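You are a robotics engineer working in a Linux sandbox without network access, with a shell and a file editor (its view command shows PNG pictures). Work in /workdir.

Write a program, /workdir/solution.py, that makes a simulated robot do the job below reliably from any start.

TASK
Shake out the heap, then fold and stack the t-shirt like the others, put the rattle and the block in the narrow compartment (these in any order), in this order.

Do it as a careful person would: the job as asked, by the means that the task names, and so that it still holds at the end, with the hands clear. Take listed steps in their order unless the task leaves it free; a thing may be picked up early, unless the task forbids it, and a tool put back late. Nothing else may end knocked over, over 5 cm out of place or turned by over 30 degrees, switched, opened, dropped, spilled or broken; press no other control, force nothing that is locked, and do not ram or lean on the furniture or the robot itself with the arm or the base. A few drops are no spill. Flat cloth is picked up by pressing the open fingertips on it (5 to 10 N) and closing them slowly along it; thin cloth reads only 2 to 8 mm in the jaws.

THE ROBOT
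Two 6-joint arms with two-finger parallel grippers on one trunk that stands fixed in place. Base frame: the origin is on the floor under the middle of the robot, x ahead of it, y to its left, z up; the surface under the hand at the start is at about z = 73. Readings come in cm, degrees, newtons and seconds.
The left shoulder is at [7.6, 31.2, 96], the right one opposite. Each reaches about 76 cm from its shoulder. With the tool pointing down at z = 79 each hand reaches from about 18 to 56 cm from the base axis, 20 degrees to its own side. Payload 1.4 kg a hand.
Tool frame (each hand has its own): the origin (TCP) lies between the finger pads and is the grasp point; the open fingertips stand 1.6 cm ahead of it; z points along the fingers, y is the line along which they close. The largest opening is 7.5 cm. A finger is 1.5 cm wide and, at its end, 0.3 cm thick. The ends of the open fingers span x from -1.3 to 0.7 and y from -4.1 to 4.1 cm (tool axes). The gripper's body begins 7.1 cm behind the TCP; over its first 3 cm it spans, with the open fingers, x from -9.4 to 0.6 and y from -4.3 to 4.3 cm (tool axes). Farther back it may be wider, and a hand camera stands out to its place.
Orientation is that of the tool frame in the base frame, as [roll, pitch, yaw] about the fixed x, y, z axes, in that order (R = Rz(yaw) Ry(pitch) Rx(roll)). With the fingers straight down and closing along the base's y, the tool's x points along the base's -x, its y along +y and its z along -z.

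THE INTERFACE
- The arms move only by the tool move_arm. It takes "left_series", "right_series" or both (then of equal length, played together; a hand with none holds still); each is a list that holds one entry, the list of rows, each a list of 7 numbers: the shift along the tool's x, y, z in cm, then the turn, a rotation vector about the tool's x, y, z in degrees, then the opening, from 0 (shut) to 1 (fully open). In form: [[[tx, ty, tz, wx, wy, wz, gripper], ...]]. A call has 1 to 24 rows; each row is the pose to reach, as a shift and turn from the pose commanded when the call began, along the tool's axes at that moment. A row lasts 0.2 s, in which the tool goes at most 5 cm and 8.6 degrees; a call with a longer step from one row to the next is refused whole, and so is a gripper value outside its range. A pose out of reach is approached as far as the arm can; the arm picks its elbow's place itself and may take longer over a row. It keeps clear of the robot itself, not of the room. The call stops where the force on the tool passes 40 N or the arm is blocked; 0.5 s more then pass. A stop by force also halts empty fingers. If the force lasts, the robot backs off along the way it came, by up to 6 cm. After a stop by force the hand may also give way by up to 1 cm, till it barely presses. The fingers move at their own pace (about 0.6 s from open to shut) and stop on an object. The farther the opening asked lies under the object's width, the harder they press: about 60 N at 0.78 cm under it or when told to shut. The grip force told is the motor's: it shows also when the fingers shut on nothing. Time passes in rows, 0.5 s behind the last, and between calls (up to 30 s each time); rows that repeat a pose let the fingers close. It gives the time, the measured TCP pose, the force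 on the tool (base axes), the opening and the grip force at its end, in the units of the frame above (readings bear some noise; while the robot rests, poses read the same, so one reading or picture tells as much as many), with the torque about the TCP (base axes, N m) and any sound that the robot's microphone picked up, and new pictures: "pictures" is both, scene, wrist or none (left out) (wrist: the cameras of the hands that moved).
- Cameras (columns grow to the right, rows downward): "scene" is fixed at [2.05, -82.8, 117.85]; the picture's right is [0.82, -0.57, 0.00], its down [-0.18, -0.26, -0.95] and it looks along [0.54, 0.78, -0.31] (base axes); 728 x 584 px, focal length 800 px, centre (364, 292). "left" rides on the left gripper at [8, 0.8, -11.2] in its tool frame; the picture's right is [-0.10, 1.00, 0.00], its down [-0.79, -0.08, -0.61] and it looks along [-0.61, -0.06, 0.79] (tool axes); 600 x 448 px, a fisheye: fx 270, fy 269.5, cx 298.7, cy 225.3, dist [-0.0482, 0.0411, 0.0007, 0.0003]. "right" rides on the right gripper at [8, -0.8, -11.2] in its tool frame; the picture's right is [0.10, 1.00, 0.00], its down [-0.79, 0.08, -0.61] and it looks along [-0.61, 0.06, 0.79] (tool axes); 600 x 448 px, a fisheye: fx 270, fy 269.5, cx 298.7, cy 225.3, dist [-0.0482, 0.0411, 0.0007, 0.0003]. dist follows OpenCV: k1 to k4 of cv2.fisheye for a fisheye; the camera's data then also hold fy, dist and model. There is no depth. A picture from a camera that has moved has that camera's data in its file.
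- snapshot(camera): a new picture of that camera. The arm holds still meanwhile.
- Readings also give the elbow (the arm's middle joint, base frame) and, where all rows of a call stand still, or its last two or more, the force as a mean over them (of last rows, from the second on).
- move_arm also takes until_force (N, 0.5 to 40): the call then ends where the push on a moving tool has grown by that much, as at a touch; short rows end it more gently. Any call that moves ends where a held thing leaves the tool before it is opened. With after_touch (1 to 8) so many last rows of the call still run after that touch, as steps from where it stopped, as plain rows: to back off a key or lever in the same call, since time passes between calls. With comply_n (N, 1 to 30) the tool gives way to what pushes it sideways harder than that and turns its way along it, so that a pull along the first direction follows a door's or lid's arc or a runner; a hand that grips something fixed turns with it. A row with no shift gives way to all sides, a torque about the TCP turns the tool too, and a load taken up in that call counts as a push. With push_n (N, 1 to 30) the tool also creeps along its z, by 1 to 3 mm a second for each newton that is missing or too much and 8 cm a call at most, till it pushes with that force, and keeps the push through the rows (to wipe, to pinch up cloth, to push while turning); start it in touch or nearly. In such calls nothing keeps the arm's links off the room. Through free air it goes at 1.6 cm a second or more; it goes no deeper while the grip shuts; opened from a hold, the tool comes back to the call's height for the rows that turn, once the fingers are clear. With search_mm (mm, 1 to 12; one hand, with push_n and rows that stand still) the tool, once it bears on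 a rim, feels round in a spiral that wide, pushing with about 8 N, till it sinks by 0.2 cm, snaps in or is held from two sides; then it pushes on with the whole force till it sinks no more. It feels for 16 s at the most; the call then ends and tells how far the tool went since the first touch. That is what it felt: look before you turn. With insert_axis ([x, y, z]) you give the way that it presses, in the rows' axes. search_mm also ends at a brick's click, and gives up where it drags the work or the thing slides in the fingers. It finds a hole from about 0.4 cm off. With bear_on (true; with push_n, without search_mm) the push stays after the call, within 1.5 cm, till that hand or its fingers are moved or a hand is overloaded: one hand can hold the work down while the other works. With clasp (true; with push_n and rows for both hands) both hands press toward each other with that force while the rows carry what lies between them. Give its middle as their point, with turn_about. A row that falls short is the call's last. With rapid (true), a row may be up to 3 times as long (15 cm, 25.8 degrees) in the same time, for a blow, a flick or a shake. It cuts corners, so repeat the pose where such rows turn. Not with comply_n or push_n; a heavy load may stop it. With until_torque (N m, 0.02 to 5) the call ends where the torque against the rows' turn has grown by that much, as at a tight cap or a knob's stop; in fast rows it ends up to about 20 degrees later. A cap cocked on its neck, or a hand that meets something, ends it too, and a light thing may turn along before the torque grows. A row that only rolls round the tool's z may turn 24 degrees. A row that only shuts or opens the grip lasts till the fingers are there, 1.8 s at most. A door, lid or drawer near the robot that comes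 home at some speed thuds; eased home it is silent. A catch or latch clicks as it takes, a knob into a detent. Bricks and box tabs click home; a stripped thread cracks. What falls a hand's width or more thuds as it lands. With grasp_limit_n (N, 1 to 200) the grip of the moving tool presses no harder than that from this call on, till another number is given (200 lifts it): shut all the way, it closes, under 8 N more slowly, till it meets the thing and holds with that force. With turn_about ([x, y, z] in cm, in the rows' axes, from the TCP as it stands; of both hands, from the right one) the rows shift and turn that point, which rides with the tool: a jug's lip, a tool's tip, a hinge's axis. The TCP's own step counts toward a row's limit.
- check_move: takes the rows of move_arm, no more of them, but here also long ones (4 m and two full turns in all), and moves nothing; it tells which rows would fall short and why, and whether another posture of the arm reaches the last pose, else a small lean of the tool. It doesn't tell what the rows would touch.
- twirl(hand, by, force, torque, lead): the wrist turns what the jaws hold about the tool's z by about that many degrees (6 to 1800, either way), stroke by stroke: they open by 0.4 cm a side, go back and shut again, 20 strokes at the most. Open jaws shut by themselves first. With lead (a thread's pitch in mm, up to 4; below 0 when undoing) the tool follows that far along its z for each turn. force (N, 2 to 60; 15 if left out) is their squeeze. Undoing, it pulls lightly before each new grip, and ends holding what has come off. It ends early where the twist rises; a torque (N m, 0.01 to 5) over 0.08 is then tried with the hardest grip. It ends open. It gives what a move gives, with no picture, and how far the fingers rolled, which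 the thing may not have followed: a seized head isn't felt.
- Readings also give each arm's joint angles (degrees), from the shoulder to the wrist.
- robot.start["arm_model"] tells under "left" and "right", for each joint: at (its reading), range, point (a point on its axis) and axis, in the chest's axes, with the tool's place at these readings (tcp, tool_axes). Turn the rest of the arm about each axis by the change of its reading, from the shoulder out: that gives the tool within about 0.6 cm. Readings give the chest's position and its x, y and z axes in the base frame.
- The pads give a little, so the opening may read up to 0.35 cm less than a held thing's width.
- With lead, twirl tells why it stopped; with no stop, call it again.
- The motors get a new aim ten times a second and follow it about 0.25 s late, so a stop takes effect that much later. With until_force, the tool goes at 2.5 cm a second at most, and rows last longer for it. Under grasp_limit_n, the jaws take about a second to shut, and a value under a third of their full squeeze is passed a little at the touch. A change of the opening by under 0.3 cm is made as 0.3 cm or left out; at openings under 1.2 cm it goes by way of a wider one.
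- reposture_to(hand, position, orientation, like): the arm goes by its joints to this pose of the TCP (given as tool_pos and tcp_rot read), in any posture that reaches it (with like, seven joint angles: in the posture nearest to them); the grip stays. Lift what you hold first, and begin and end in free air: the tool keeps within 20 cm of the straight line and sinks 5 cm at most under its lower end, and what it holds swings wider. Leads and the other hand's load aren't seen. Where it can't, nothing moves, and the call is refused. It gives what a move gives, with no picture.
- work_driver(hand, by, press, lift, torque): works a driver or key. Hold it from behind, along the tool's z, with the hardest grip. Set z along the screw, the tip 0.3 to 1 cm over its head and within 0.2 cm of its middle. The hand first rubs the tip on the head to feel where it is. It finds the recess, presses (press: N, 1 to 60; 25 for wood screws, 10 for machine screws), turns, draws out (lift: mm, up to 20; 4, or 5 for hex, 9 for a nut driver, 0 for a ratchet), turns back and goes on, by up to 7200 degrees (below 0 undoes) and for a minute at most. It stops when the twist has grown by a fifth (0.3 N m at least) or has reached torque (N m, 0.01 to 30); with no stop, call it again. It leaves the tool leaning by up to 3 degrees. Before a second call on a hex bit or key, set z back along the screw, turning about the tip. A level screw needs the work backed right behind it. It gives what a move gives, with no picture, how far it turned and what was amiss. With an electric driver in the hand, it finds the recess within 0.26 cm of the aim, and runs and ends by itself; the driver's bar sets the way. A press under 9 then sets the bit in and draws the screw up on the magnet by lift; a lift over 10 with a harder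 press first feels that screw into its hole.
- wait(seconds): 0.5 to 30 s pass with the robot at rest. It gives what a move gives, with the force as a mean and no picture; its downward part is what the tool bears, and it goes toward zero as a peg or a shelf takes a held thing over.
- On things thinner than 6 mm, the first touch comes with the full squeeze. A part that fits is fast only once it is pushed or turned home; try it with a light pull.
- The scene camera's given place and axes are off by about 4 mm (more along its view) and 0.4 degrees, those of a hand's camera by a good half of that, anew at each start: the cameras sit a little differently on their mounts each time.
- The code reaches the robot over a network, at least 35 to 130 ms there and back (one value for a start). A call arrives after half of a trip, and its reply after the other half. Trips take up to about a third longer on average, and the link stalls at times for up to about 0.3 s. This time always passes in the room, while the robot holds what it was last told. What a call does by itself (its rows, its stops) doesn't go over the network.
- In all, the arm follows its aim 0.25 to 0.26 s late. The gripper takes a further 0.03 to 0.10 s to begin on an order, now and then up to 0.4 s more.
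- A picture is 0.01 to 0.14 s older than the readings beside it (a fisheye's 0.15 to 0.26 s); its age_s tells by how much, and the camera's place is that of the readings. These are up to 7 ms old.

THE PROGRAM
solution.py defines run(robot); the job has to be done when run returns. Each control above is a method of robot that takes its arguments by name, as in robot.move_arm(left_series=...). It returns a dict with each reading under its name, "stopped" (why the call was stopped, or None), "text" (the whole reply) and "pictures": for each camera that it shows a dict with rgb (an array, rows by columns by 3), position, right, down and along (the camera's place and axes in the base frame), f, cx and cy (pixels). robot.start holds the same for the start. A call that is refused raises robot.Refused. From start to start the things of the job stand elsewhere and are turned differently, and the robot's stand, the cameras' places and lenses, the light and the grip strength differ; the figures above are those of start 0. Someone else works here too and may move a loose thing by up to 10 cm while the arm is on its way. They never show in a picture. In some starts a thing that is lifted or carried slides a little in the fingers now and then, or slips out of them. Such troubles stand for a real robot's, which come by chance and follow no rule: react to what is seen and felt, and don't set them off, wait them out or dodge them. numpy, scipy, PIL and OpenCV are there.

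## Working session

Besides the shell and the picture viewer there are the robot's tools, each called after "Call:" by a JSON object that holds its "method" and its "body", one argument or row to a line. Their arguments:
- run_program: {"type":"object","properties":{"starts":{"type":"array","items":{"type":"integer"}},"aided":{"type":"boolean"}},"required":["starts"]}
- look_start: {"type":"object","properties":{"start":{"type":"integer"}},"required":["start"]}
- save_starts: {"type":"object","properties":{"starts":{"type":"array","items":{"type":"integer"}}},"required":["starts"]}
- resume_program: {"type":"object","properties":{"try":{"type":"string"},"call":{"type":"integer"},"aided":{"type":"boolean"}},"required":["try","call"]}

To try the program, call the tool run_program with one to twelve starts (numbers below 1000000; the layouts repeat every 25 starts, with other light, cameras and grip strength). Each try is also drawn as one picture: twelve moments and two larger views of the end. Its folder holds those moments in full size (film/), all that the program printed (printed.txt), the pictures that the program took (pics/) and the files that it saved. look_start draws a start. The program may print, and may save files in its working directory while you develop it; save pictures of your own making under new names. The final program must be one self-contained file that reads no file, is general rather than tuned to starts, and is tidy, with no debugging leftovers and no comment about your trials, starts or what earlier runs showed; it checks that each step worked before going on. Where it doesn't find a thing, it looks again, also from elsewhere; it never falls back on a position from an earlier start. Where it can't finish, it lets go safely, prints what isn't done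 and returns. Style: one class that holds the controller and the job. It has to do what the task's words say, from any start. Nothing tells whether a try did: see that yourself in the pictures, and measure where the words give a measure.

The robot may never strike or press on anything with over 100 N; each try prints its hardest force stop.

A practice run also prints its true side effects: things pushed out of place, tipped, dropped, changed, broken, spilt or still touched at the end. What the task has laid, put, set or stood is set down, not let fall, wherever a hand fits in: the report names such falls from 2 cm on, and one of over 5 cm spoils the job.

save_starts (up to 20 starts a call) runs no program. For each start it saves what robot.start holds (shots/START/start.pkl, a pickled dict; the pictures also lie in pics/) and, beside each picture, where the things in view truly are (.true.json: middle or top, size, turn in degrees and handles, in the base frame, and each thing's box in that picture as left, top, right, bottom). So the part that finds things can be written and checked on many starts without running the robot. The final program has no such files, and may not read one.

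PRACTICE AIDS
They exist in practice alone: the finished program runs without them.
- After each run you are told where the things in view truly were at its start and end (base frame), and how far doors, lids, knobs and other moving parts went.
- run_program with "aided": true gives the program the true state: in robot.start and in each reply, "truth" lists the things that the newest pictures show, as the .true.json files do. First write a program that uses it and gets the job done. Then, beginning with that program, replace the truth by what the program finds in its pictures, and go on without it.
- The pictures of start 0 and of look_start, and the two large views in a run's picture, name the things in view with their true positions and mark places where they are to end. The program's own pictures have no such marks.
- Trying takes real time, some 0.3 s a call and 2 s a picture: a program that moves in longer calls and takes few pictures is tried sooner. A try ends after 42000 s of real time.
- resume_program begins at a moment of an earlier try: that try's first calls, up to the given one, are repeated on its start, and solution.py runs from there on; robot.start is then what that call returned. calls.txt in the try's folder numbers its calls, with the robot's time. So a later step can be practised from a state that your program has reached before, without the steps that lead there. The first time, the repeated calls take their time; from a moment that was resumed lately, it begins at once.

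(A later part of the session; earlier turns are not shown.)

```bash
cd /workdir && python3 -c "
import pickle,numpy as np,json
for s in range(28):
    d=pickle.load(open(f'shots/{s}/start.pkl','rb'))
    T={}
    for c in ['scene','left','right']:
        for t in json.load(open(f'shots/{s}/pics/000_{c}.true.json'))['things']:
            k=t['name']+(str(t['centre'][2]>75.5) if 'folded' in t['name'] else '')
            T[k]=t
    g=T['green baby t-shirt']
    print(s,'cam',d['pictures']['scene']['position'],d['pictures']['scene']['f'],'L',d['left_tool_pos'],d['left_tcp_rot'],'R',d['right_tool_pos'],d['right_tcp_rot'],d['chest position'])
    v=np.array(g['neck'])-g['centre']
    print('   shirt',g['centre'],g['top_z'],g['lies_open'],'neckdir',round(np.degrees(np.arctan2(v[1],v[0]))),round(np.hypot(*v[:2]),1),np.round(np.linalg.norm(np.array(g['own_corners'])-g['centre'],axis=1),1))
    print('   ',*[(k[:8],t.get('centre',t.get('top')),t['yaw']) for k,t in T.items() if 'yaw' in t and k!='folded baby t-shirtFalse'])
"; python3 -c "
import numpy,scipy,cv2,PIL;print(numpy.__version__,scipy.__version__,cv2.__version__,PIL.__version__)"; ls $(python3 -c "import numpy,os;print(os.path.dirname(os.path.dirname(numpy.__file__)))")
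```

```text
0 cam [  2.05 -82.8  117.85] 800.1 L [25.56, 47.42, 100.14] [178.6, -0.2, -179.7] R [24.89, -11.35, 102.57] [179.3, 0.2, 179.9] [-0.01, 0.0, 96.02]
   shirt [44.4, 3.1, 75.3] 79.0 0.24 neckdir -23 11.2 [ 9.3  8.1 10.4 11. ]
    ('rattle', [42.5, 17.4, 74.6], -37.0) ('narrow c', [62.3, -28.6, 73.6], -84.0) ('block', [57.9, 27.3, 74.9], 166.0) ('folded b', [44.7, -30.8, 76.6], -83.0) ('wooden g', [49.5, -29.9, 74.3], -84.0)
1 cam [  29.11 -102.02  112.12] 723.1 L [24.64, 48.42, 98.33] [179.7, -0.3, -180.0] R [31.19, -11.63, 96.31] [179.8, -0.3, -179.9] [0.02, 0.01, 96.01]
   shirt [53.4, -0.4, 75.3] 79.0 0.24 neckdir -8 11.2 [ 9.3  8.2 10.5 11. ]
    ('rattle', [51.9, 24.1, 74.6], 118.0) ('narrow c', [67.8, -37.7, 73.6], -106.0) ('block', [43.0, 34.8, 74.9], -144.0) ('folded b', [50.7, -33.2, 76.6], -105.0) ('wooden g', [55.4, -34.1, 74.3], -106.0)
2 cam [  -0.36 -108.51  120.35] 710.4 L [32.11, 9.73, 96.3] [179.7, 0.3, -180.0] R [32.71, -22.16, 96.35] [179.6, 0.2, 179.9] [0.01, -0.0, 95.99]
   shirt [39.7, -12.9, 75.3] 79.0 0.24 neckdir -35 11.3 [ 9.4  8.1 10.5 10.9]
    ('rattle', [43.2, 22.1, 74.6], -107.0) ('narrow c', [50.3, -52.3, 73.6], -85.0) ('block', [32.3, 22.9, 74.9], 173.0) ('folded b', [32.7, -54.1, 76.6], -84.0) ('wooden g', [37.5, -53.3, 74.3], -85.0)
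3 cam [  -2.03 -101.16  119.23] 658.8 L [28.17, 43.82, 101.32] [179.3, 0.5, -179.9] R [33.92, -20.4, 96.33] [179.6, 0.4, 179.9] [0.01, -0.0, 96.01]
   shirt [30.7, -10.5, 75.3] 79.0 0.24 neckdir -29 11.3 [ 9.3  8.1 10.5 10.9]
    ('rattle', [40.9, 24.5, 74.6], 109.0) ('narrow c', [55.1, -43.7, 73.6], -85.0) ('block', [29.3, 21.2, 74.9], 170.0) ('folded b', [37.4, -45.6, 76.6], -84.0) ('wooden g', [42.2, -44.8, 74.3], -85.0)
4 cam [119.95  34.56 118.14] 623.5 L [31.56, 34.7, 96.28] [179.9, -0.4, -179.9] R [24.92, -35.58, 99.17] [179.6, 0.0, -179.7] [-0.0, -0.01, 96.0]
   shirt [35.3, -29.7, 75.3] 79.0 0.24 neckdir -47 11.3 [ 9.3  8.2 10.5 10.9]
    ('rattle', [70.5, -25.7, 74.6], -153.0) ('narrow c', [28.4, -63.4, 73.6], -127.0) ('block', [71.0, 4.5, 74.9], -92.0) ('folded b', [14.0, -53.0, 76.6], -126.0) ('wooden g', [18.1, -55.6, 74.3], -127.0)
5 cam [  47.05 -109.6   132.41] 653.4 L [27.47, 44.3, 95.95] [179.0, -0.1, -179.8] R [30.42, -13.78, 96.35] [179.5, 0.0, 179.9] [0.01, -0.0, 96.01]
   shirt [48.0, -10.4, 75.3] 79.0 0.24 neckdir -14 11.2 [ 9.3  8.1 10.5 10.9]
    ('rattle', [55.7, 19.2, 74.6], -28.0) ('narrow c', [65.6, -50.8, 73.6], -101.0) ('block', [40.2, 23.2, 74.9], 59.0) ('folded b', [48.1, -47.8, 76.6], -100.0)
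6 cam [107.27  37.84 118.09] 663.6 L [31.53, 34.75, 96.15] [179.8, -0.6, 180.0] R [26.85, -28.96, 99.87] [179.6, 0.3, -180.0] [0.01, 0.0, 95.99]
   shirt [41.0, -31.5, 75.3] 79.0 0.24 neckdir -68 11.2 [ 9.4  8.1 10.4 11. ]
    ('rattle', [58.0, 2.8, 74.6], -12.0) ('narrow c', [24.0, -61.8, 73.6], -144.0) ('block', [43.2, -11.3, 74.9], -13.0) ('folded b', [13.3, -47.6, 76.6], -143.0) ('wooden g', [16.5, -51.3, 74.3], -144.0)
7 cam [  44.78 -101.43  111.84] 760.6 L [26.21, 46.02, 100.88] [178.9, 0.0, -179.8] R [31.34, -11.77, 98.58] [-179.9, 0.3, -179.8] [-0.02, -0.02, 96.01]
   shirt [41.3, -3.2, 75.3] 79.0 0.24 neckdir -23 11.2 [ 9.3  8.1 10.4 11. ]
    ('rattle', [31.7, 32.6, 74.6], 120.0) ('narrow c', [61.8, -35.4, 73.6], -92.0) ('block', [43.2, 16.3, 74.9], -137.0) ('folded b', [44.0, -35.2, 76.6], -91.0) ('wooden g', [48.9, -35.0, 74.3], -92.0)
8 cam [101.81  36.54 135.17] 637.1 L [31.52, 34.82, 96.17] [179.1, -0.2, -179.8] R [29.69, -42.15, 98.42] [-179.8, 0.1, 179.9] [0.01, -0.01, 95.99]
   shirt [33.4, -42.1, 75.3] 79.0 0.24 neckdir -42 11.3 [ 9.3  8.1 10.5 11. ]
    ('rattle', [57.6, -0.3, 74.6], 117.0) ('narrow c', [23.4, -70.6, 73.6], -144.0) ('block', [55.5, -15.6, 74.9], 109.0) ('folded b', [12.6, -56.5, 76.6], -143.0) ('wooden g', [15.8, -60.2, 74.3], -144.0)
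9 cam [139.78  68.43 131.24] 802.3 L [27.6, 44.24, 96.17] [179.3, -0.7, 180.0] R [36.7, -23.07, 96.22] [-180.0, 1.3, 179.9] [0.01, -0.02, 96.0]
   shirt [49.6, -5.7, 75.3] 79.0 0.24 neckdir -77 11.3 [ 9.4  8.1 10.4 10.9]
    ('rattle', [67.6, 14.9, 74.6], -97.0) ('narrow c', [30.0, -47.1, 73.6], -138.0) ('block', [51.2, 21.8, 74.9], 148.0) ('folded b', [18.0, -34.1, 76.6], -137.0) ('wooden g', [21.5, -37.5, 74.3], -138.0)
10 cam [ 87.83  61.55 116.1 ] 711.6 L [31.54, 34.68, 96.39] [179.7, -0.4, -179.9] R [32.26, -39.42, 101.21] [-179.6, 0.1, -179.6] [-0.01, 0.0, 96.0]
   shirt [42.3, -37.8, 75.3] 79.0 0.24 neckdir -65 11.3 [ 9.4  8.1 10.5 11. ]
    ('rattle', [62.8, -11.0, 74.6], -171.0) ('narrow c', [31.6, -71.7, 73.6], -131.0) ('block', [44.6, -7.8, 74.9], 160.0) ('folded b', [18.0, -60.4, 76.6], -130.0) ('wooden g', [21.9, -63.3, 74.3], -131.0)
11 cam [ 46.16  97.39 117.71] 802.3 L [30.92, 24.63, 102.16] [-179.6, 0.2, -179.9] R [27.18, -1.78, 96.32] [179.6, -0.1, -179.8] [-0.0, 0.02, 96.0]
   shirt [39.4, 13.1, 75.3] 79.0 0.24 neckdir -3 11.2 [ 9.3  8.  10.5 11. ]
    ('rattle', [31.0, 39.5, 74.6], -40.0) ('narrow c', [58.3, -25.9, 73.6], -84.0) ('block', [54.8, 29.7, 74.9], 136.0) ('folded b', [40.7, -28.1, 76.6], -83.0) ('wooden g', [45.5, -27.2, 74.3], -84.0)
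12 cam [   5.31 -126.9   121.36] 802.3 L [23.25, 49.7, 96.32] [178.8, -0.4, -179.6] R [26.09, -8.51, 99.8] [179.9, 0.4, -179.9] [-0.01, -0.01, 96.02]
   shirt [47.9, -0.1, 75.3] 79.0 0.24 neckdir -16 11.2 [ 9.3  8.1 10.4 11. ]
    ('rattle', [51.4, 37.2, 74.6], -173.0) ('narrow c', [65.9, -32.3, 73.6], -84.0) ('block', [38.1, 42.5, 74.9], -71.0) ('folded b', [48.3, -34.6, 76.6], -83.0) ('wooden g', [53.1, -33.7, 74.3], -84.0)
13 cam [116.15  35.59 114.37] 635.9 L [31.55, 34.78, 96.06] [179.5, -0.5, -179.9] R [29.71, -31.33, 99.55] [179.6, 0.0, -179.7] [-0.01, 0.01, 96.0]
   shirt [39.8, -33.7, 75.3] 79.0 0.24 neckdir -47 11.2 [ 9.2  8.  10.5 11. ]
    ('rattle', [62.1, -0.6, 74.6], 71.0) ('narrow c', [36.0, -59.3, 73.6], -130.0) ('block', [46.8, -15.6, 74.9], -51.0) ('folded b', [22.3, -48.1, 76.6], -129.0) ('wooden g', [26.2, -51.0, 74.3], -130.0)
14 cam [  -3.63 -138.02  140.99] 802.3 L [35.01, 18.11, 96.36] [-179.4, -0.1, 179.9] R [30.99, -12.3, 99.59] [179.5, 0.0, -179.8] [0.0, 0.0, 95.99]
   shirt [35.7, -5.0, 75.3] 79.0 0.24 neckdir -9 11.2 [ 9.4  8.2 10.5 11. ]
    ('rattle', [34.6, 18.8, 74.6], -57.0) ('narrow c', [57.1, -48.5, 73.6], -110.0) ('block', [28.6, 33.3, 74.9], -99.0) ('folded b', [40.4, -42.6, 76.6], -109.0) ('wooden g', [45.1, -44.0, 74.3], -110.0)
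15 cam [125.73  62.44 143.64] 802.3 L [31.58, 34.8, 96.17] [179.4, -0.3, -179.9] R [28.38, -34.31, 96.33] [179.7, 0.3, -179.7] [-0.01, -0.01, 96.01]
   shirt [34.4, -34.5, 75.3] 79.0 0.24 neckdir -40 11.3 [ 9.3  8.  10.4 11.1]
    ('rattle', [63.1, -6.3, 74.6], -94.0) ('narrow c', [21.3, -71.4, 73.6], -111.0) ('block', [51.4, 4.5, 74.9], -53.0) ('folded b', [4.7, -65.3, 76.6], -110.0) ('wooden g', [9.4, -66.7, 74.3], -111.0)
16 cam [   0.48 -110.88  123.27] 654.0 L [31.12, 36.77, 96.12] [179.0, -0.5, -179.9] R [27.8, -28.01, 101.44] [179.6, 0.1, -180.0] [0.0, 0.02, 96.0]
   shirt [44.7, -28.9, 75.3] 79.0 0.24 neckdir -11 11.3 [ 9.3  8.1 10.5 10.9]
    ('rattle', [40.7, -4.9, 74.6], -47.0) ('narrow c', [64.3, -59.4, 73.6], -83.0) ('block', [51.2, 15.9, 74.9], -176.0)
17 cam [ 32.05  96.42 130.69] 685.0 L [33.25, 21.12, 96.29] [-179.6, -0.1, 180.0] R [32.28, -8.71, 96.3] [-179.7, 0.2, -179.8] [-0.01, 0.0, 96.0]
   shirt [48.4, 0.1, 75.3] 79.0 0.24 neckdir -30 11.2 [ 9.3  8.  10.5 11. ]
    ('rattle', [36.8, 30.0, 74.6], 152.0) ('narrow c', [66.0, -41.6, 73.6], -105.0) ('block', [41.2, 45.6, 74.9], 61.0) ('folded b', [48.8, -37.3, 76.6], -104.0) ('wooden g', [53.6, -38.2, 74.3], -105.0)
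18 cam [ 66.84  98.78 106.16] 717.8 L [34.64, 28.25, 96.38] [-180.0, -1.2, -179.9] R [27.35, -1.65, 96.28] [-180.0, 0.4, -179.8] [-0.01, 0.0, 96.02]
   shirt [47.2, 10.0, 75.3] 79.0 0.24 neckdir -36 11.2 [ 9.4  8.1 10.5 11. ]
    ('rattle', [49.8, 37.0, 74.6], 31.0) ('narrow c', [71.1, -21.1, 73.6], -93.0) ('block', [31.7, 39.4, 74.9], 151.0) ('folded b', [53.3, -20.6, 76.6], -92.0) ('wooden g', [58.2, -20.5, 74.3], -93.0)
19 cam [ 85.51  58.69 122.55] 645.6 L [31.44, 34.83, 95.87] [179.1, -0.6, -180.0] R [25.74, -34.09, 96.28] [179.6, 0.2, -179.6] [-0.01, -0.0, 96.0]
   shirt [36.6, -39.6, 75.3] 79.0 0.24 neckdir -65 11.2 [ 9.4  8.1 10.4 11. ]
    ('rattle', [66.1, -15.3, 74.6], -34.0) ('narrow c', [21.3, -74.3, 73.6], -120.0) ('block', [41.0, -12.0, 74.9], -97.0) ('folded b', [5.8, -65.7, 76.6], -119.0) ('wooden g', [10.2, -67.8, 74.3], -120.0)
20 cam [141.61  47.57 131.45] 802.3 L [31.61, 34.91, 95.98] [179.1, -0.4, -179.9] R [29.69, -31.81, 101.64] [179.7, 0.2, -179.7] [0.01, -0.0, 96.0]
   shirt [42.9, -33.2, 75.3] 79.0 0.24 neckdir -65 11.2 [ 9.3  8.1 10.5 11. ]
    ('rattle', [58.5, -16.2, 74.6], -109.0) ('narrow c', [22.1, -68.9, 73.6], -159.0) ('block', [53.3, 7.6, 74.9], 27.0) ('folded b', [15.4, -52.5, 76.6], -158.0) ('wooden g', [17.5, -56.9, 74.3], -159.0)
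21 cam [-25.15 -93.18 124.42] 657.5 L [28.16, 43.24, 96.22] [179.6, 0.1, -179.9] R [35.33, -25.47, 96.31] [-179.7, -0.1, -179.9] [0.03, -0.01, 96.0]
   shirt [34.6, -14.1, 75.3] 79.0 0.24 neckdir -36 11.2 [ 9.4  8.2 10.5 10.9]
    ('rattle', [48.5, 19.7, 74.6], -20.0) ('narrow c', [50.2, -55.7, 73.6], -101.0) ('block', [58.2, 29.9, 74.9], 85.0) ('folded b', [32.7, -52.8, 76.6], -100.0) ('wooden g', [37.5, -53.3, 74.3], -101.0)
22 cam [  66.85 -101.48  125.63] 612.5 L [28.52, 17.33, 102.27] [-179.8, -0.1, -179.9] R [30.27, -13.93, 100.51] [179.6, -0.2, -179.8] [0.0, -0.03, 95.99]
   shirt [47.1, -4.9, 75.3] 79.0 0.24 neckdir -30 11.2 [ 9.3  8.  10.5 11. ]
    ('rattle', [40.8, 39.3, 74.6], -101.0) ('narrow c', [65.1, -43.4, 73.6], -87.0) ('block', [38.9, 22.0, 74.9], -47.0) ('folded b', [47.4, -44.8, 76.6], -86.0)
23 cam [ 42.92 103.84 115.07] 802.3 L [34.26, 30.81, 96.3] [179.7, -0.1, 180.0] R [31.78, -8.66, 96.36] [-179.4, -1.4, -179.8] [0.01, -0.02, 96.0]
   shirt [47.5, 10.5, 75.3] 79.0 0.24 neckdir 1 11.3 [ 9.3  8.1 10.5 10.9]
    ('rattle', [48.3, 32.0, 74.6], 156.0) ('narrow c', [65.2, -33.3, 73.6], -106.0) ('block', [33.2, 46.7, 74.9], -21.0) ('folded b', [48.1, -28.9, 76.6], -105.0) ('wooden g', [52.8, -29.8, 74.3], -106.0)
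24 cam [-22.59  98.58 118.79] 783.4 L [18.51, 63.19, 96.37] [178.9, -0.6, -179.8] R [27.26, 0.75, 96.39] [179.5, 0.1, -179.8] [-0.01, 0.0, 96.0]
   shirt [36.6, 13.3, 75.3] 79.0 0.24 neckdir -25 11.2 [ 9.4  8.1 10.4 11. ]
    ('rattle', [57.3, 55.4, 74.6], 93.0) ('narrow c', [53.1, -25.8, 73.6], -110.0) ('block', [26.6, 52.6, 74.9], 27.0) ('folded b', [36.3, -20.0, 76.6], -109.0) ('wooden g', [41.0, -21.3, 74.3], -110.0)
25 cam [ 16.5  -83.39 131.05] 750.1 L [25.69, 47.42, 98.44] [178.8, 0.2, -179.7] R [26.43, -7.39, 98.65] [178.8, 0.8, -180.0] [-0.01, -0.0, 95.99]
   shirt [44.4, 3.1, 75.3] 79.0 0.24 neckdir -23 11.2 [ 9.3  8.1 10.4 11. ]
    ('rattle', [42.5, 17.4, 74.6], -37.0) ('narrow c', [62.3, -28.6, 73.6], -84.0) ('block', [57.9, 27.3, 74.9], 166.0) ('folded b', [44.7, -30.8, 76.6], -83.0) ('wooden g', [49.5, -29.9, 74.3], -84.0)
26 cam [ 20.15 128.1  135.5 ] 802.3 L [24.44, 48.19, 96.29] [178.9, -0.5, -180.0] R [26.66, -6.11, 96.3] [-179.7, 0.1, -179.9] [0.02, 0.01, 95.98]
   shirt [53.4, -0.4, 75.3] 79.0 0.24 neckdir -8 11.2 [ 9.3  8.2 10.5 11. ]
    ('rattle', [51.9, 24.1, 74.6], 118.0) ('narrow c', [67.8, -37.7, 73.6], -106.0) ('block', [43.0, 34.8, 74.9], -144.0) ('folded b', [50.7, -33.2, 76.6], -105.0)
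27 cam [ 51.91  76.43 117.19] 741.5 L [26.82, 5.58, 96.37] [-180.0, 0.5, 179.8] R [32.47, -22.5, 96.34] [179.6, 0.2, 179.9] [0.02, -0.0, 96.01]
   shirt [39.7, -12.9, 75.3] 79.0 0.24 neckdir -35 11.3 [ 9.4  8.1 10.5 10.9]
    ('rattle', [43.2, 22.1, 74.6], -107.0) ('narrow c', [50.3, -52.3, 73.6], -85.0) ('block', [32.3, 22.9, 74.9], 173.0) ('folded b', [32.7, -54.1, 76.6], -84.0) ('wooden g', [37.5, -53.3, 74.3], -85.0)
2.3.5 1.16.1 4.12.0 12.3.0
OpenGL
PIL
__pycache__
absl
absl_py-2.2.2.dist-info
etils
etils-1.12.0.dist-info
fsspec
fsspec-2024.12.0.dist-info
glfw
glfw-2.10.0.dist-info
importlib_resources
importlib_resources-6.4.4.dist-info
mujoco
mujoco-3.10.0.dist-info
mujoco.libs
numpy
numpy-2.3.5.dist-info
numpy.libs
pillow-12.3.0.dist-info
pillow.libs
pyopengl-3.1.10.dist-info
scipy
scipy-1.16.1.dist-info
scipy.libs
typing_extensions-4.15.0.dist-info
typing_extensions.py
zipp
zipp-3.21.0.dist-info
```

```bash
cd /workdir && python3 -c "
import pickle,numpy as np,cv2
ims=[]
for s in range(12,28):
    d=pickle.load(open(f'shots/{s}/start.pkl','rb'))
    im=d['pictures']['scene']['rgb'][:,:,::-1].copy()
    cv2.putText(im,str(s),(10,40),0,1.2,(0,0,255),2)
    ims.append(cv2.resize(im,None,fx=.65,fy=.65,interpolation=cv2.INTER_AREA))
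m=np.vstack([np.hstack(ims[4*r:4*r+4]) for r in range(4)])
cv2.imwrite(f'/tmp/m0.png',m)
import json
ims=[]
for s in [0,7,1,5,22,11,6,10,17,18,23,27]:
    d=pickle.load(open(f'shots/{s}/start.pkl','rb'))
    b=[t for t in json.load(open(f'shots/{s}/pics/000_scene.true.json'))['things'] if 'green' in t['name']][0]
    P=d['pictures']['scene']
    im=P['rgb'][:,:,::-1].copy()
    l,t,r,bb=b['box'];cx,cy=(l+r)/2,(t+bb)/2;k=480/(r-l+10)
    M=np.array([[k,0,250-k*cx],[0,k,170-k*cy]])
    o=cv2.warpAffine(im,M,(500,340),flags=cv2.INTER_CUBIC)
    for i,p in enumerate(b['own_corners']+[b['neck']]):
        v=np.array(p)-P['position'];u=np.array([P['cx']+P['f']*v@P['right']/(v@P['along']),P['cy']+P['f']*v@P['down']/(v@P['along']),1])
        u=(M@u).astype(int);cv2.circle(o,tuple(map(int,u)),3,(0,0,255),-1);cv2.putText(o,str(i),tuple(map(int,u)),0,.6,(0,0,255),1)
    cv2.putText(o,str(s),(10,30),0,1,(0,0,255),2)
    ims.append(o)
cv2.imwrite('/tmp/m1.png',np.vstack([np.hstack(ims[4*r:4*r+4]) for r in range(3)]))
"
```

```text
(no output)
```

View /tmp/m0.png

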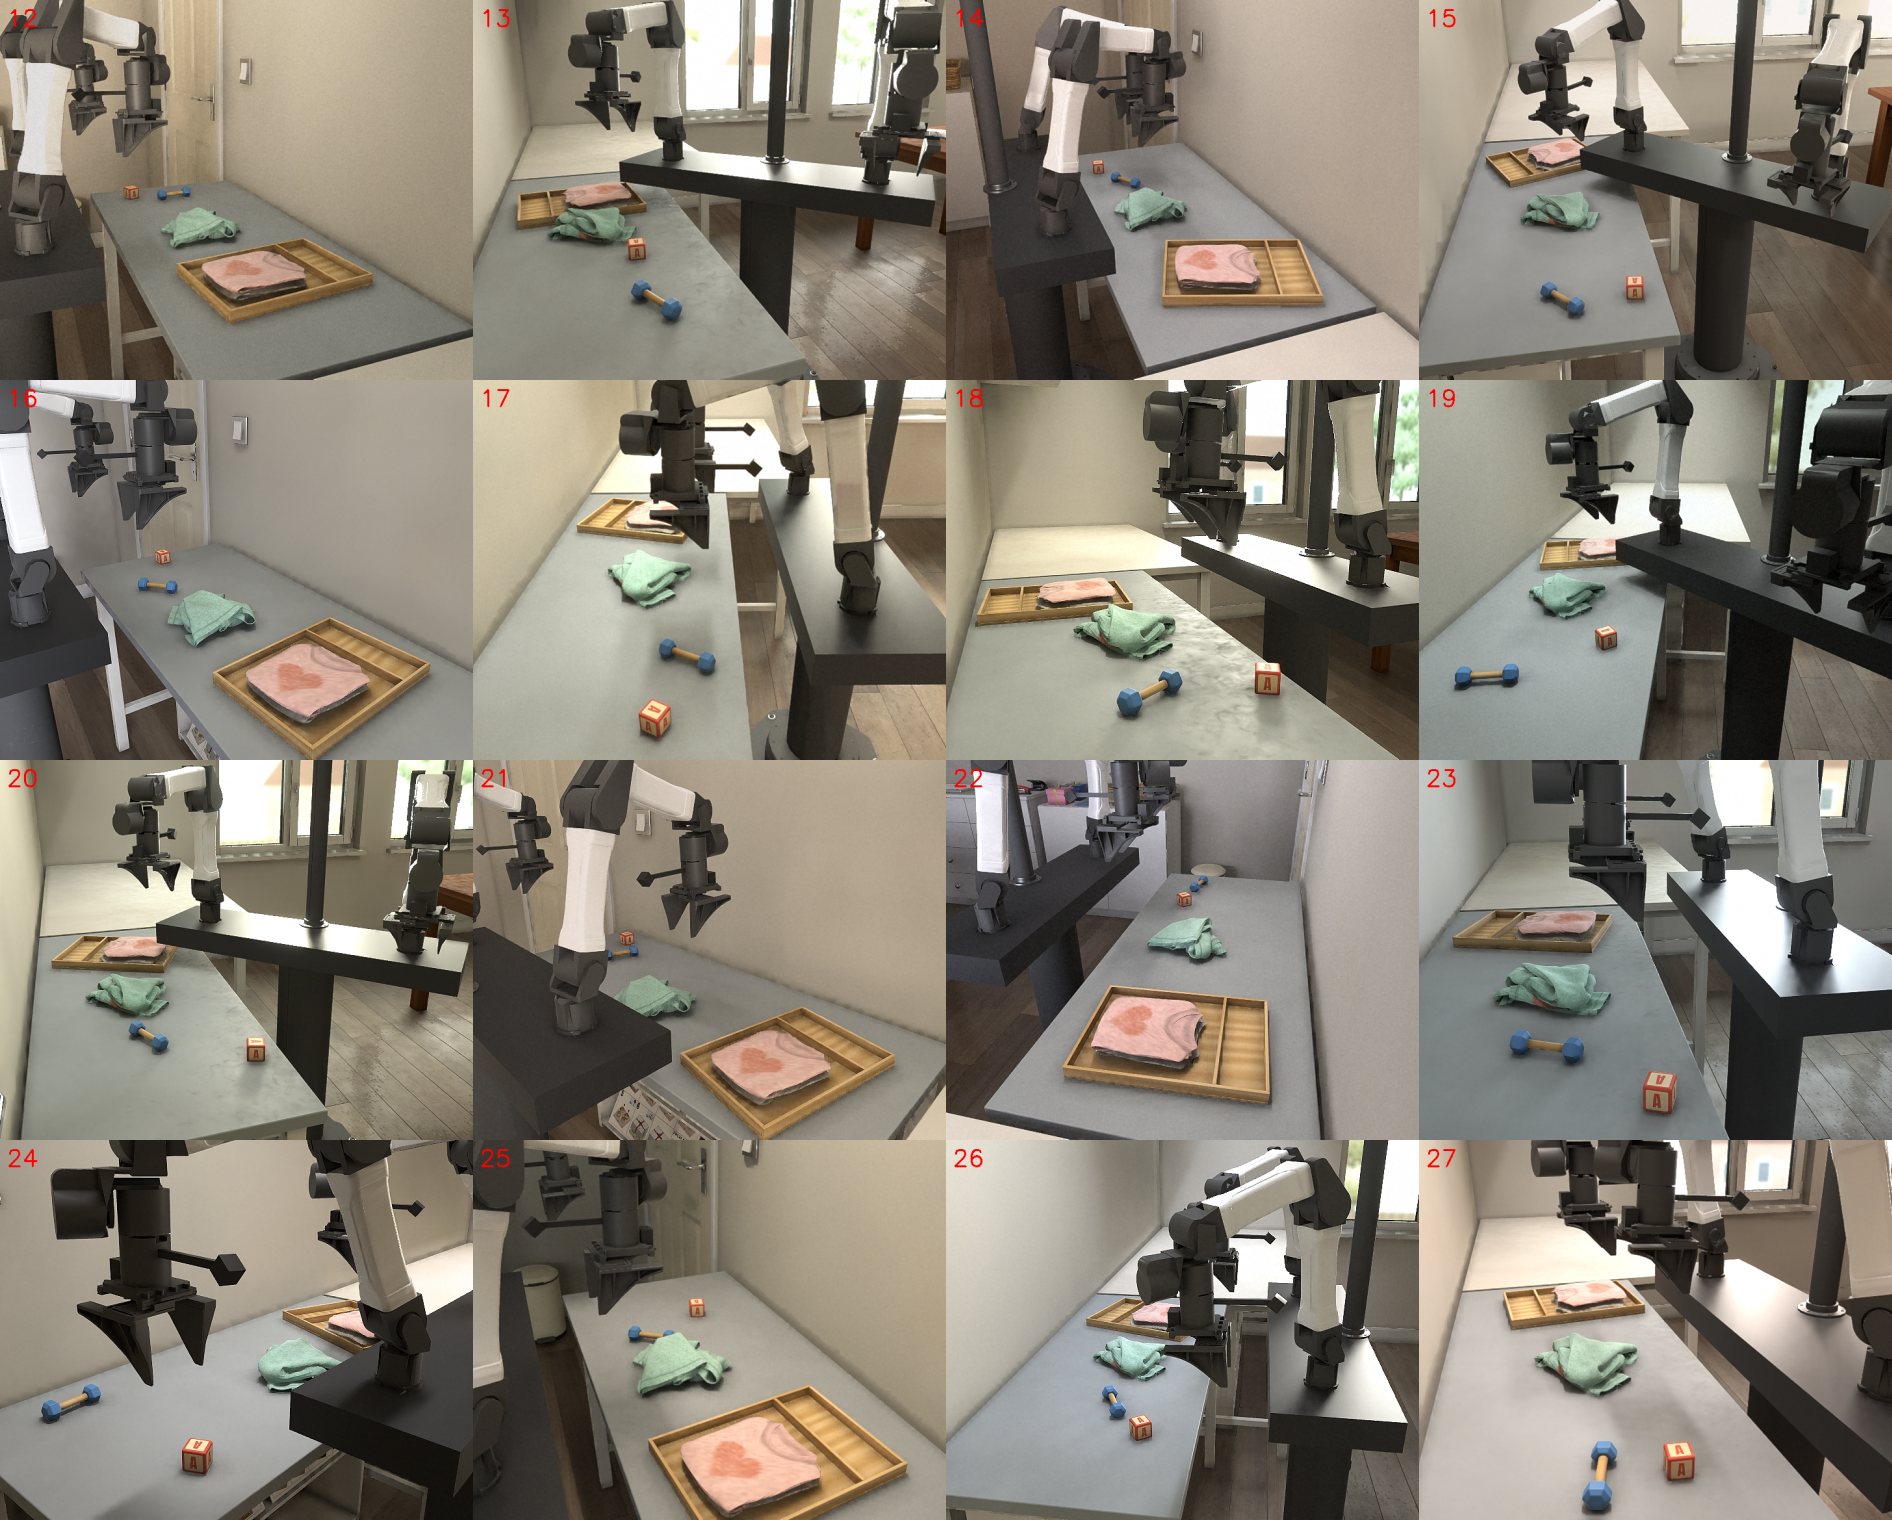

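View /tmp/m1.png

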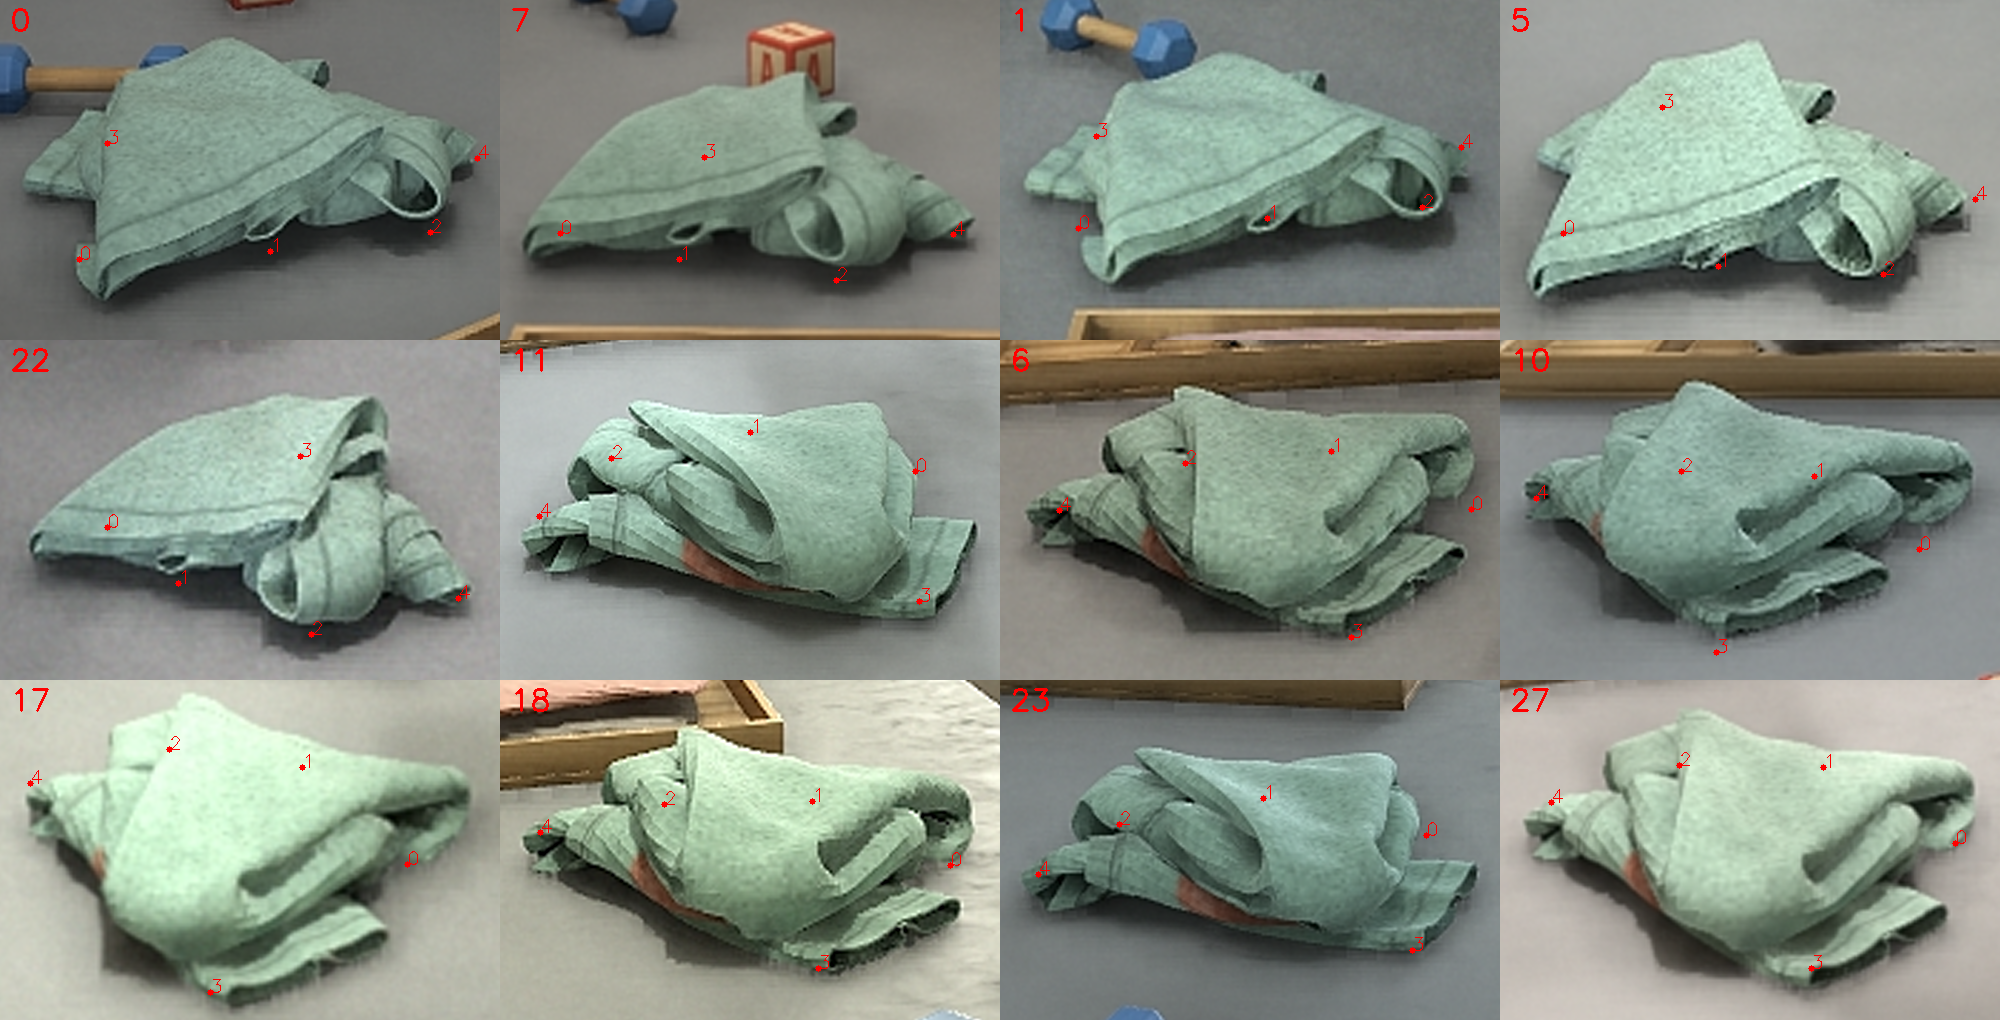

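```bash
mkdir -p /workdir/dev && cd /workdir/dev && cat > base.py <<'EOF'
import time, pickle
import cv2
import numpy as np
from scipy.spatial.transform import Rotation as Rot

HANDS = ("left", "right")
DOWN = np.diag([-1.0, 1.0, -1.0])

def rz(a): return Rot.from_euler("z", a, degrees=True).as_matrix()
def ry(a): return Rot.from_euler("y", a, degrees=True).as_matrix()
def rx(a): return Rot.from_euler("x", a, degrees=True).as_matrix()
def tool(yaw=0.0, lean=0.0, spin=0.0):
    """Fingers down, leaning by `lean` toward the heading `yaw`, spun about themselves (ccw seen from above)."""
    return rz(yaw) @ ry(-lean) @ rz(spin) @ DOWN

class Base:
    def __init__(self, robot):
        self.robot = robot
        self.now = robot.start
        self.cmd = {h: self.pose(h) for h in HANDS}
        self.grip = {h: 1.0 if self.now[h + "_grip_width"] > 3 else 0.0 for h in HANDS}
        self.log = []
        self.t0 = time.time()
        self.rec("start", self.now)

    def rec(self, tag, r):
        self.log.append(dict(tag=tag, r=r, cmd=dict(self.cmd), t=time.time() - self.t0))
        print(len(self.log) - 1, tag, "wall %.1f" % (time.time() - self.t0), "clock", r.get("clock"), "stop", r.get("stopped"))

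    def save(self):
        pickle.dump(self.log, open("log.pkl", "wb"))

    def pose(self, h):
        return (np.array(self.now[h + "_tool_pos"], float), Rot.from_euler("xyz", self.now[h + "_tcp_rot"], degrees=True).as_matrix())

    def play(self, paths, tag="move", **kw):
        n = len(next(iter(paths.values())))
        pics = kw.pop("pictures", None)
        for a in range(0, n, 24):
            args = dict(kw)
            for h, path in paths.items():
                p0, R0 = self.cmd[h]
                args[h + "_series"] = [[[*map(float, R0.T @ (p - p0)), *map(float, Rot.from_matrix(R0.T @ R).as_rotvec(degrees=True)), float(g)] for p, R, g in path[a:a + 24]]]
            if pics and a + 24 >= n: args["pictures"] = pics
            self.now = self.robot.move_arm(**args)
            for h, path in paths.items():
                p, R, g = path[a:a + 24][-1]
                self.cmd[h] = (p, R); self.grip[h] = g
                if self.now["stopped"]: self.cmd[h] = (self.pose(h)[0], R)
            self.rec(tag, self.now)
            for h in paths:
                p, R = self.pose(h)
                print("   ", h, np.round(p, 1), "err", np.round(p - self.cmd[h][0], 2), np.round(Rot.from_matrix(R @ self.cmd[h][1].T).as_rotvec(degrees=True), 1), "F", self.now[h + "_force"], "w", self.now[h + "_grip_width"], self.now[h + "_grip_force"], self.now[h + "_joint angles"])
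            if self.now["stopped"]: break
        return self.now

    def go(self, step=4.0, turn=8.0, hold=0, tag="go", **kw):
        goals = {h: kw.pop(h) for h in HANDS if h in kw}
        n = 1; seg = {}
        for h, (p, R, g) in goals.items():
            p0, R0 = self.cmd[h]
            p = p0 if p is None else np.array(p, float); R = R0 if R is None else R; g = self.grip[h] if g is None else g
            w = Rot.from_matrix(R @ R0.T).as_rotvec()
            n = max(n, int(np.ceil(np.linalg.norm(p - p0) / step)), int(np.ceil(np.degrees(np.linalg.norm(w)) / turn)))
            seg[h] = (p0, R0, p, w, g)
        ts = list(np.arange(1, n + 1) / n) + [1.0] * hold
        return self.play({h: [(p0 + (p - p0) * t, Rot.from_rotvec(w * t).as_matrix() @ R0, g) for t in ts] for h, (p0, R0, p, w, g) in seg.items()}, tag=tag, **kw)

    def snap(self, cam, tag="snap"):
        r = self.robot.snapshot(camera=cam)
        self.rec(tag, r)
        return r

    def shirt(self, r=None):
        for e in reversed(self.log):
            for t in (e["r"].get("truth") or []):
                if "green" in t["name"]: return t
EOF
cat > e1.py <<'EOF'

def run(robot):
    b = Base(robot)
    try:
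        print(robot.start.get("truth"))
        s = b.shirt(); c = np.array(s["centre"]); nk = np.array(s["neck"])
        r = b.go(right=([33, -14, 105], tool(30, -20), 1), left=([33, 22, 105], tool(-20, -20), 1), hold=2, pictures="both")
        print(r["text"]); print(r.keys())
        r = b.go(right=([38, -35, 105], tool(0, -20), 0), left=([33, 35, 105], tool(0, -20), 0), hold=2, pictures="wrist")
        r = b.go(right=([c[0] - 2, c[1] - 2, 92], tool(30, -15), 1), hold=2, pictures="wrist")
        r = b.snap("scene"); print(r["text"]); print(r.keys())
        print(robot.check_move(right_series=[[[-40, 0, 0, 0, 0, 0, 1]]]))
        # hem corner on top
        a = np.degrees(np.arctan2(*(nk - c)[1::-1]))
        p = c + rz(a + 23) @ np.array([-9.0, -5.5, 0]); print("target", p)
        b.go(right=([p[0], p[1], 82], tool(20, 0), 0.8), hold=2, pictures="both")
        r = b.go(right=([p[0], p[1], 74.6], None, 0.8), step=1.5, hold=2, pictures="both")
        r = b.go(right=(None, None, 0.0), hold=3, pictures="wrist")
        print(r["text"])
        b.go(right=([40, -5, 95], None, 0), hold=2, pictures="scene")
        b.go(right=([45, -5, 120], tool(30, 45), 0), hold=2, pictures="both")
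    finally:
        b.save()
EOF
cat base.py e1.py > ../solution.py
```

```text
(no output)
```

Call:
{"method": "run_program", "body": {
  "starts": [7],
  "aided": true
}}

```text
start 7: the program ran to its end; ended at 14 s after 10 calls; force stops 0; side effects: none; picture: runs/003_start7/film.png
truly, at the start (base frame, cm): green baby t-shirt middle [41.3, -3.2, 75.3], its own corners (two of the hem, then the upper outer ends) [[32.3, -4.2, 73.2], [38.6, -10.8, 74.5], [45.9, -12.5, 74.1], [38.9, 7.3, 73.1]], the middle of its top edge [51.6, -7.6, 74.4], 24% lying open; rattle middle [31.7, 32.6, 74.6], turned 120.0 degrees; narrow compartment top [61.8, -35.4, 73.6], turned -92.0 degrees; block middle [43.2, 16.3, 74.9], turned -137.0 degrees; folded baby t-shirt middle [44.0, -35.2, 76.6], turned -91.0 degrees; folded baby t-shirt middle [44.6, -34.7, 74.6], turned -93.0 degrees; wooden gift tray middle [48.9, -35.0, 74.3], turned -92.0 degrees
truly, at the end (base frame, cm): green baby t-shirt middle [41.3, -3.2, 75.3], its own corners (two of the hem, then the upper outer ends) [[32.3, -4.2, 73.2], [38.6, -10.8, 74.5], [45.9, -12.5, 74.1], [38.9, 7.3, 73.1]], the middle of its top edge [51.6, -7.6, 74.4], 24% lying open; rattle middle [31.7, 32.6, 74.6], turned 120.0 degrees; narrow compartment top [61.8, -35.4, 73.6], turned -92.0 degrees; block middle [43.2, 16.3, 74.9], turned -137.0 degrees
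120.0, 'tilt': 0, 'foot_top_z': [73.0, 76.3]}, {'name': 'narrow compartment', 'top': [61.8, -35.4, 73.6], 'size': [23.4, 7.7], 'yaw': -92.0}, {'name': 'block', 'centre': [43.2, 16.3, 74.9], 'size': [3.8, 3.8, 3.8], 'yaw': -137.0, 'tilt': 0, 'foot_top_z': [73.0, 76.8]}, {'name': 'folded baby t-shirt', 'centre': [44.0, -35.2, 76.6], 'size': [18.0, 19.9, 2.0], 'yaw': -91.0, 'tilt': 0, 'foot_top_z': [75.6, 77.7]}, {'name': 'folded baby t-shirt', 'centre': [44.6, -34.7, 74.6], 'size': [18.0, 19.9, 2.0], 'yaw': -93.0, 'tilt': 0, 'foot_top_z': [73.3, 75.8]}, {'name': 'wooden gift tray', 'centre': [48.9, -35.0, 74.3], 'size': [25.0, 34.5, 2.6], 'yaw': -92.0, 'tilt': 0, 'foot_top_z': [73.0, 75.6]}], 'pictures': {}}
target [32.28740819 -8.67934202 75.3       ]
5 go wall 12.9 clock 6.0 stop None
    right [28.1  0.2 80.6] err [-4.16  8.88 -1.45] [  1.6 -13.2  -9.3] F [-0.2, 1.1, 0.1] w 6.01 0.1 [53.9, 31.5, 0.0, 104.5, 35.7, 100.4, 42.4]
6 go wall 19.8 clock 8.0 stop None
    right [29.6  0.3 74.9] err [-2.65  8.98  0.31] [  2.1 -13.1  -8.9] F [-1.6, -2.9, 8.4] w 5.98 0.0 [52.0, 40.3, 0.0, 105.1, 25.6, 99.7, 40.2]
7 go wall 25.5 clock 9.8 stop None
    right [30.2  0.9 74.8] err [-2.09  9.62  0.25] [  3.3 -14.2  -9.3] F [-1.5, -1.9, 5.8] w 0.0 45.0 [52.1, 40.7, 0.0, 104.6, 24.1, 100.0, 40.5]
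clock: 9.8
left_tool_pos: [28.0, 40.24, 101.76]
left_tcp_rot: [178.7, -5.3, 176.2]
left_force: [0.1, -0.3, 0.4]
left_mean force: [-0.11, -0.21, -0.07]
left_wrist_torque: [-0.02, 0.01, 0.0]
left_grip_width: 0.0
left_grip_force: 40.3
left_joint angles: [-18.8, 6.5, 0.0, 90.3, 87.6, 93.2, -22.5]
left_elbow: [10.69, 31.59, 122.2]
right_tool_pos: [30.2, 0.94, 74.85]
right_tcp_rot: [-179.4, 14.5, -169.3]
right_force: [-1.5, -1.9, 5.8]
right_mean force: [-1.46, -0.83, 5.39]
right_wrist_torque: [0.0, 0.02, -0.04]
right_grip_width: 0.0
right_grip_force: 45.0
right_joint angles: [52.1, 40.7, 0.0, 104.6, 24.1, 100.0, 40.5]
right_elbow: [17.79, -14.79, 116.0]
right joints allow a turn about the tool's z of: [70.0, -160.0]
chest position: [-0.03, -0.02, 96.01]
chest axes: [[1.0, 0.0, 0.0001], [0.0, 1.0, 0.0], [-0.0001, 0.0, 1.0]]
8 go wall 28.5 clock 11.9 stop None
    right [32.9  2.4 95.9] err [-7.09  7.37  0.87] [  2.6 -14.   -9.4] F [-1.1, -0.5, -0.4] w 0.0 45.4 [50.4, 32.0, 0.0, 67.3, 70.5, 100.0, 39.0]
9 go wall 32.1 clock 14.4 stop None
    right [ 32.    1.2 120.5] err [-12.99   6.2    0.53] [  1.8 -13.4  -9.8] F [-0.4, -1.7, -3.2] w 0.0 45.2 [62.4, 9.9, 0.0, 54.6, 66.9, 127.0, 23.3]
```

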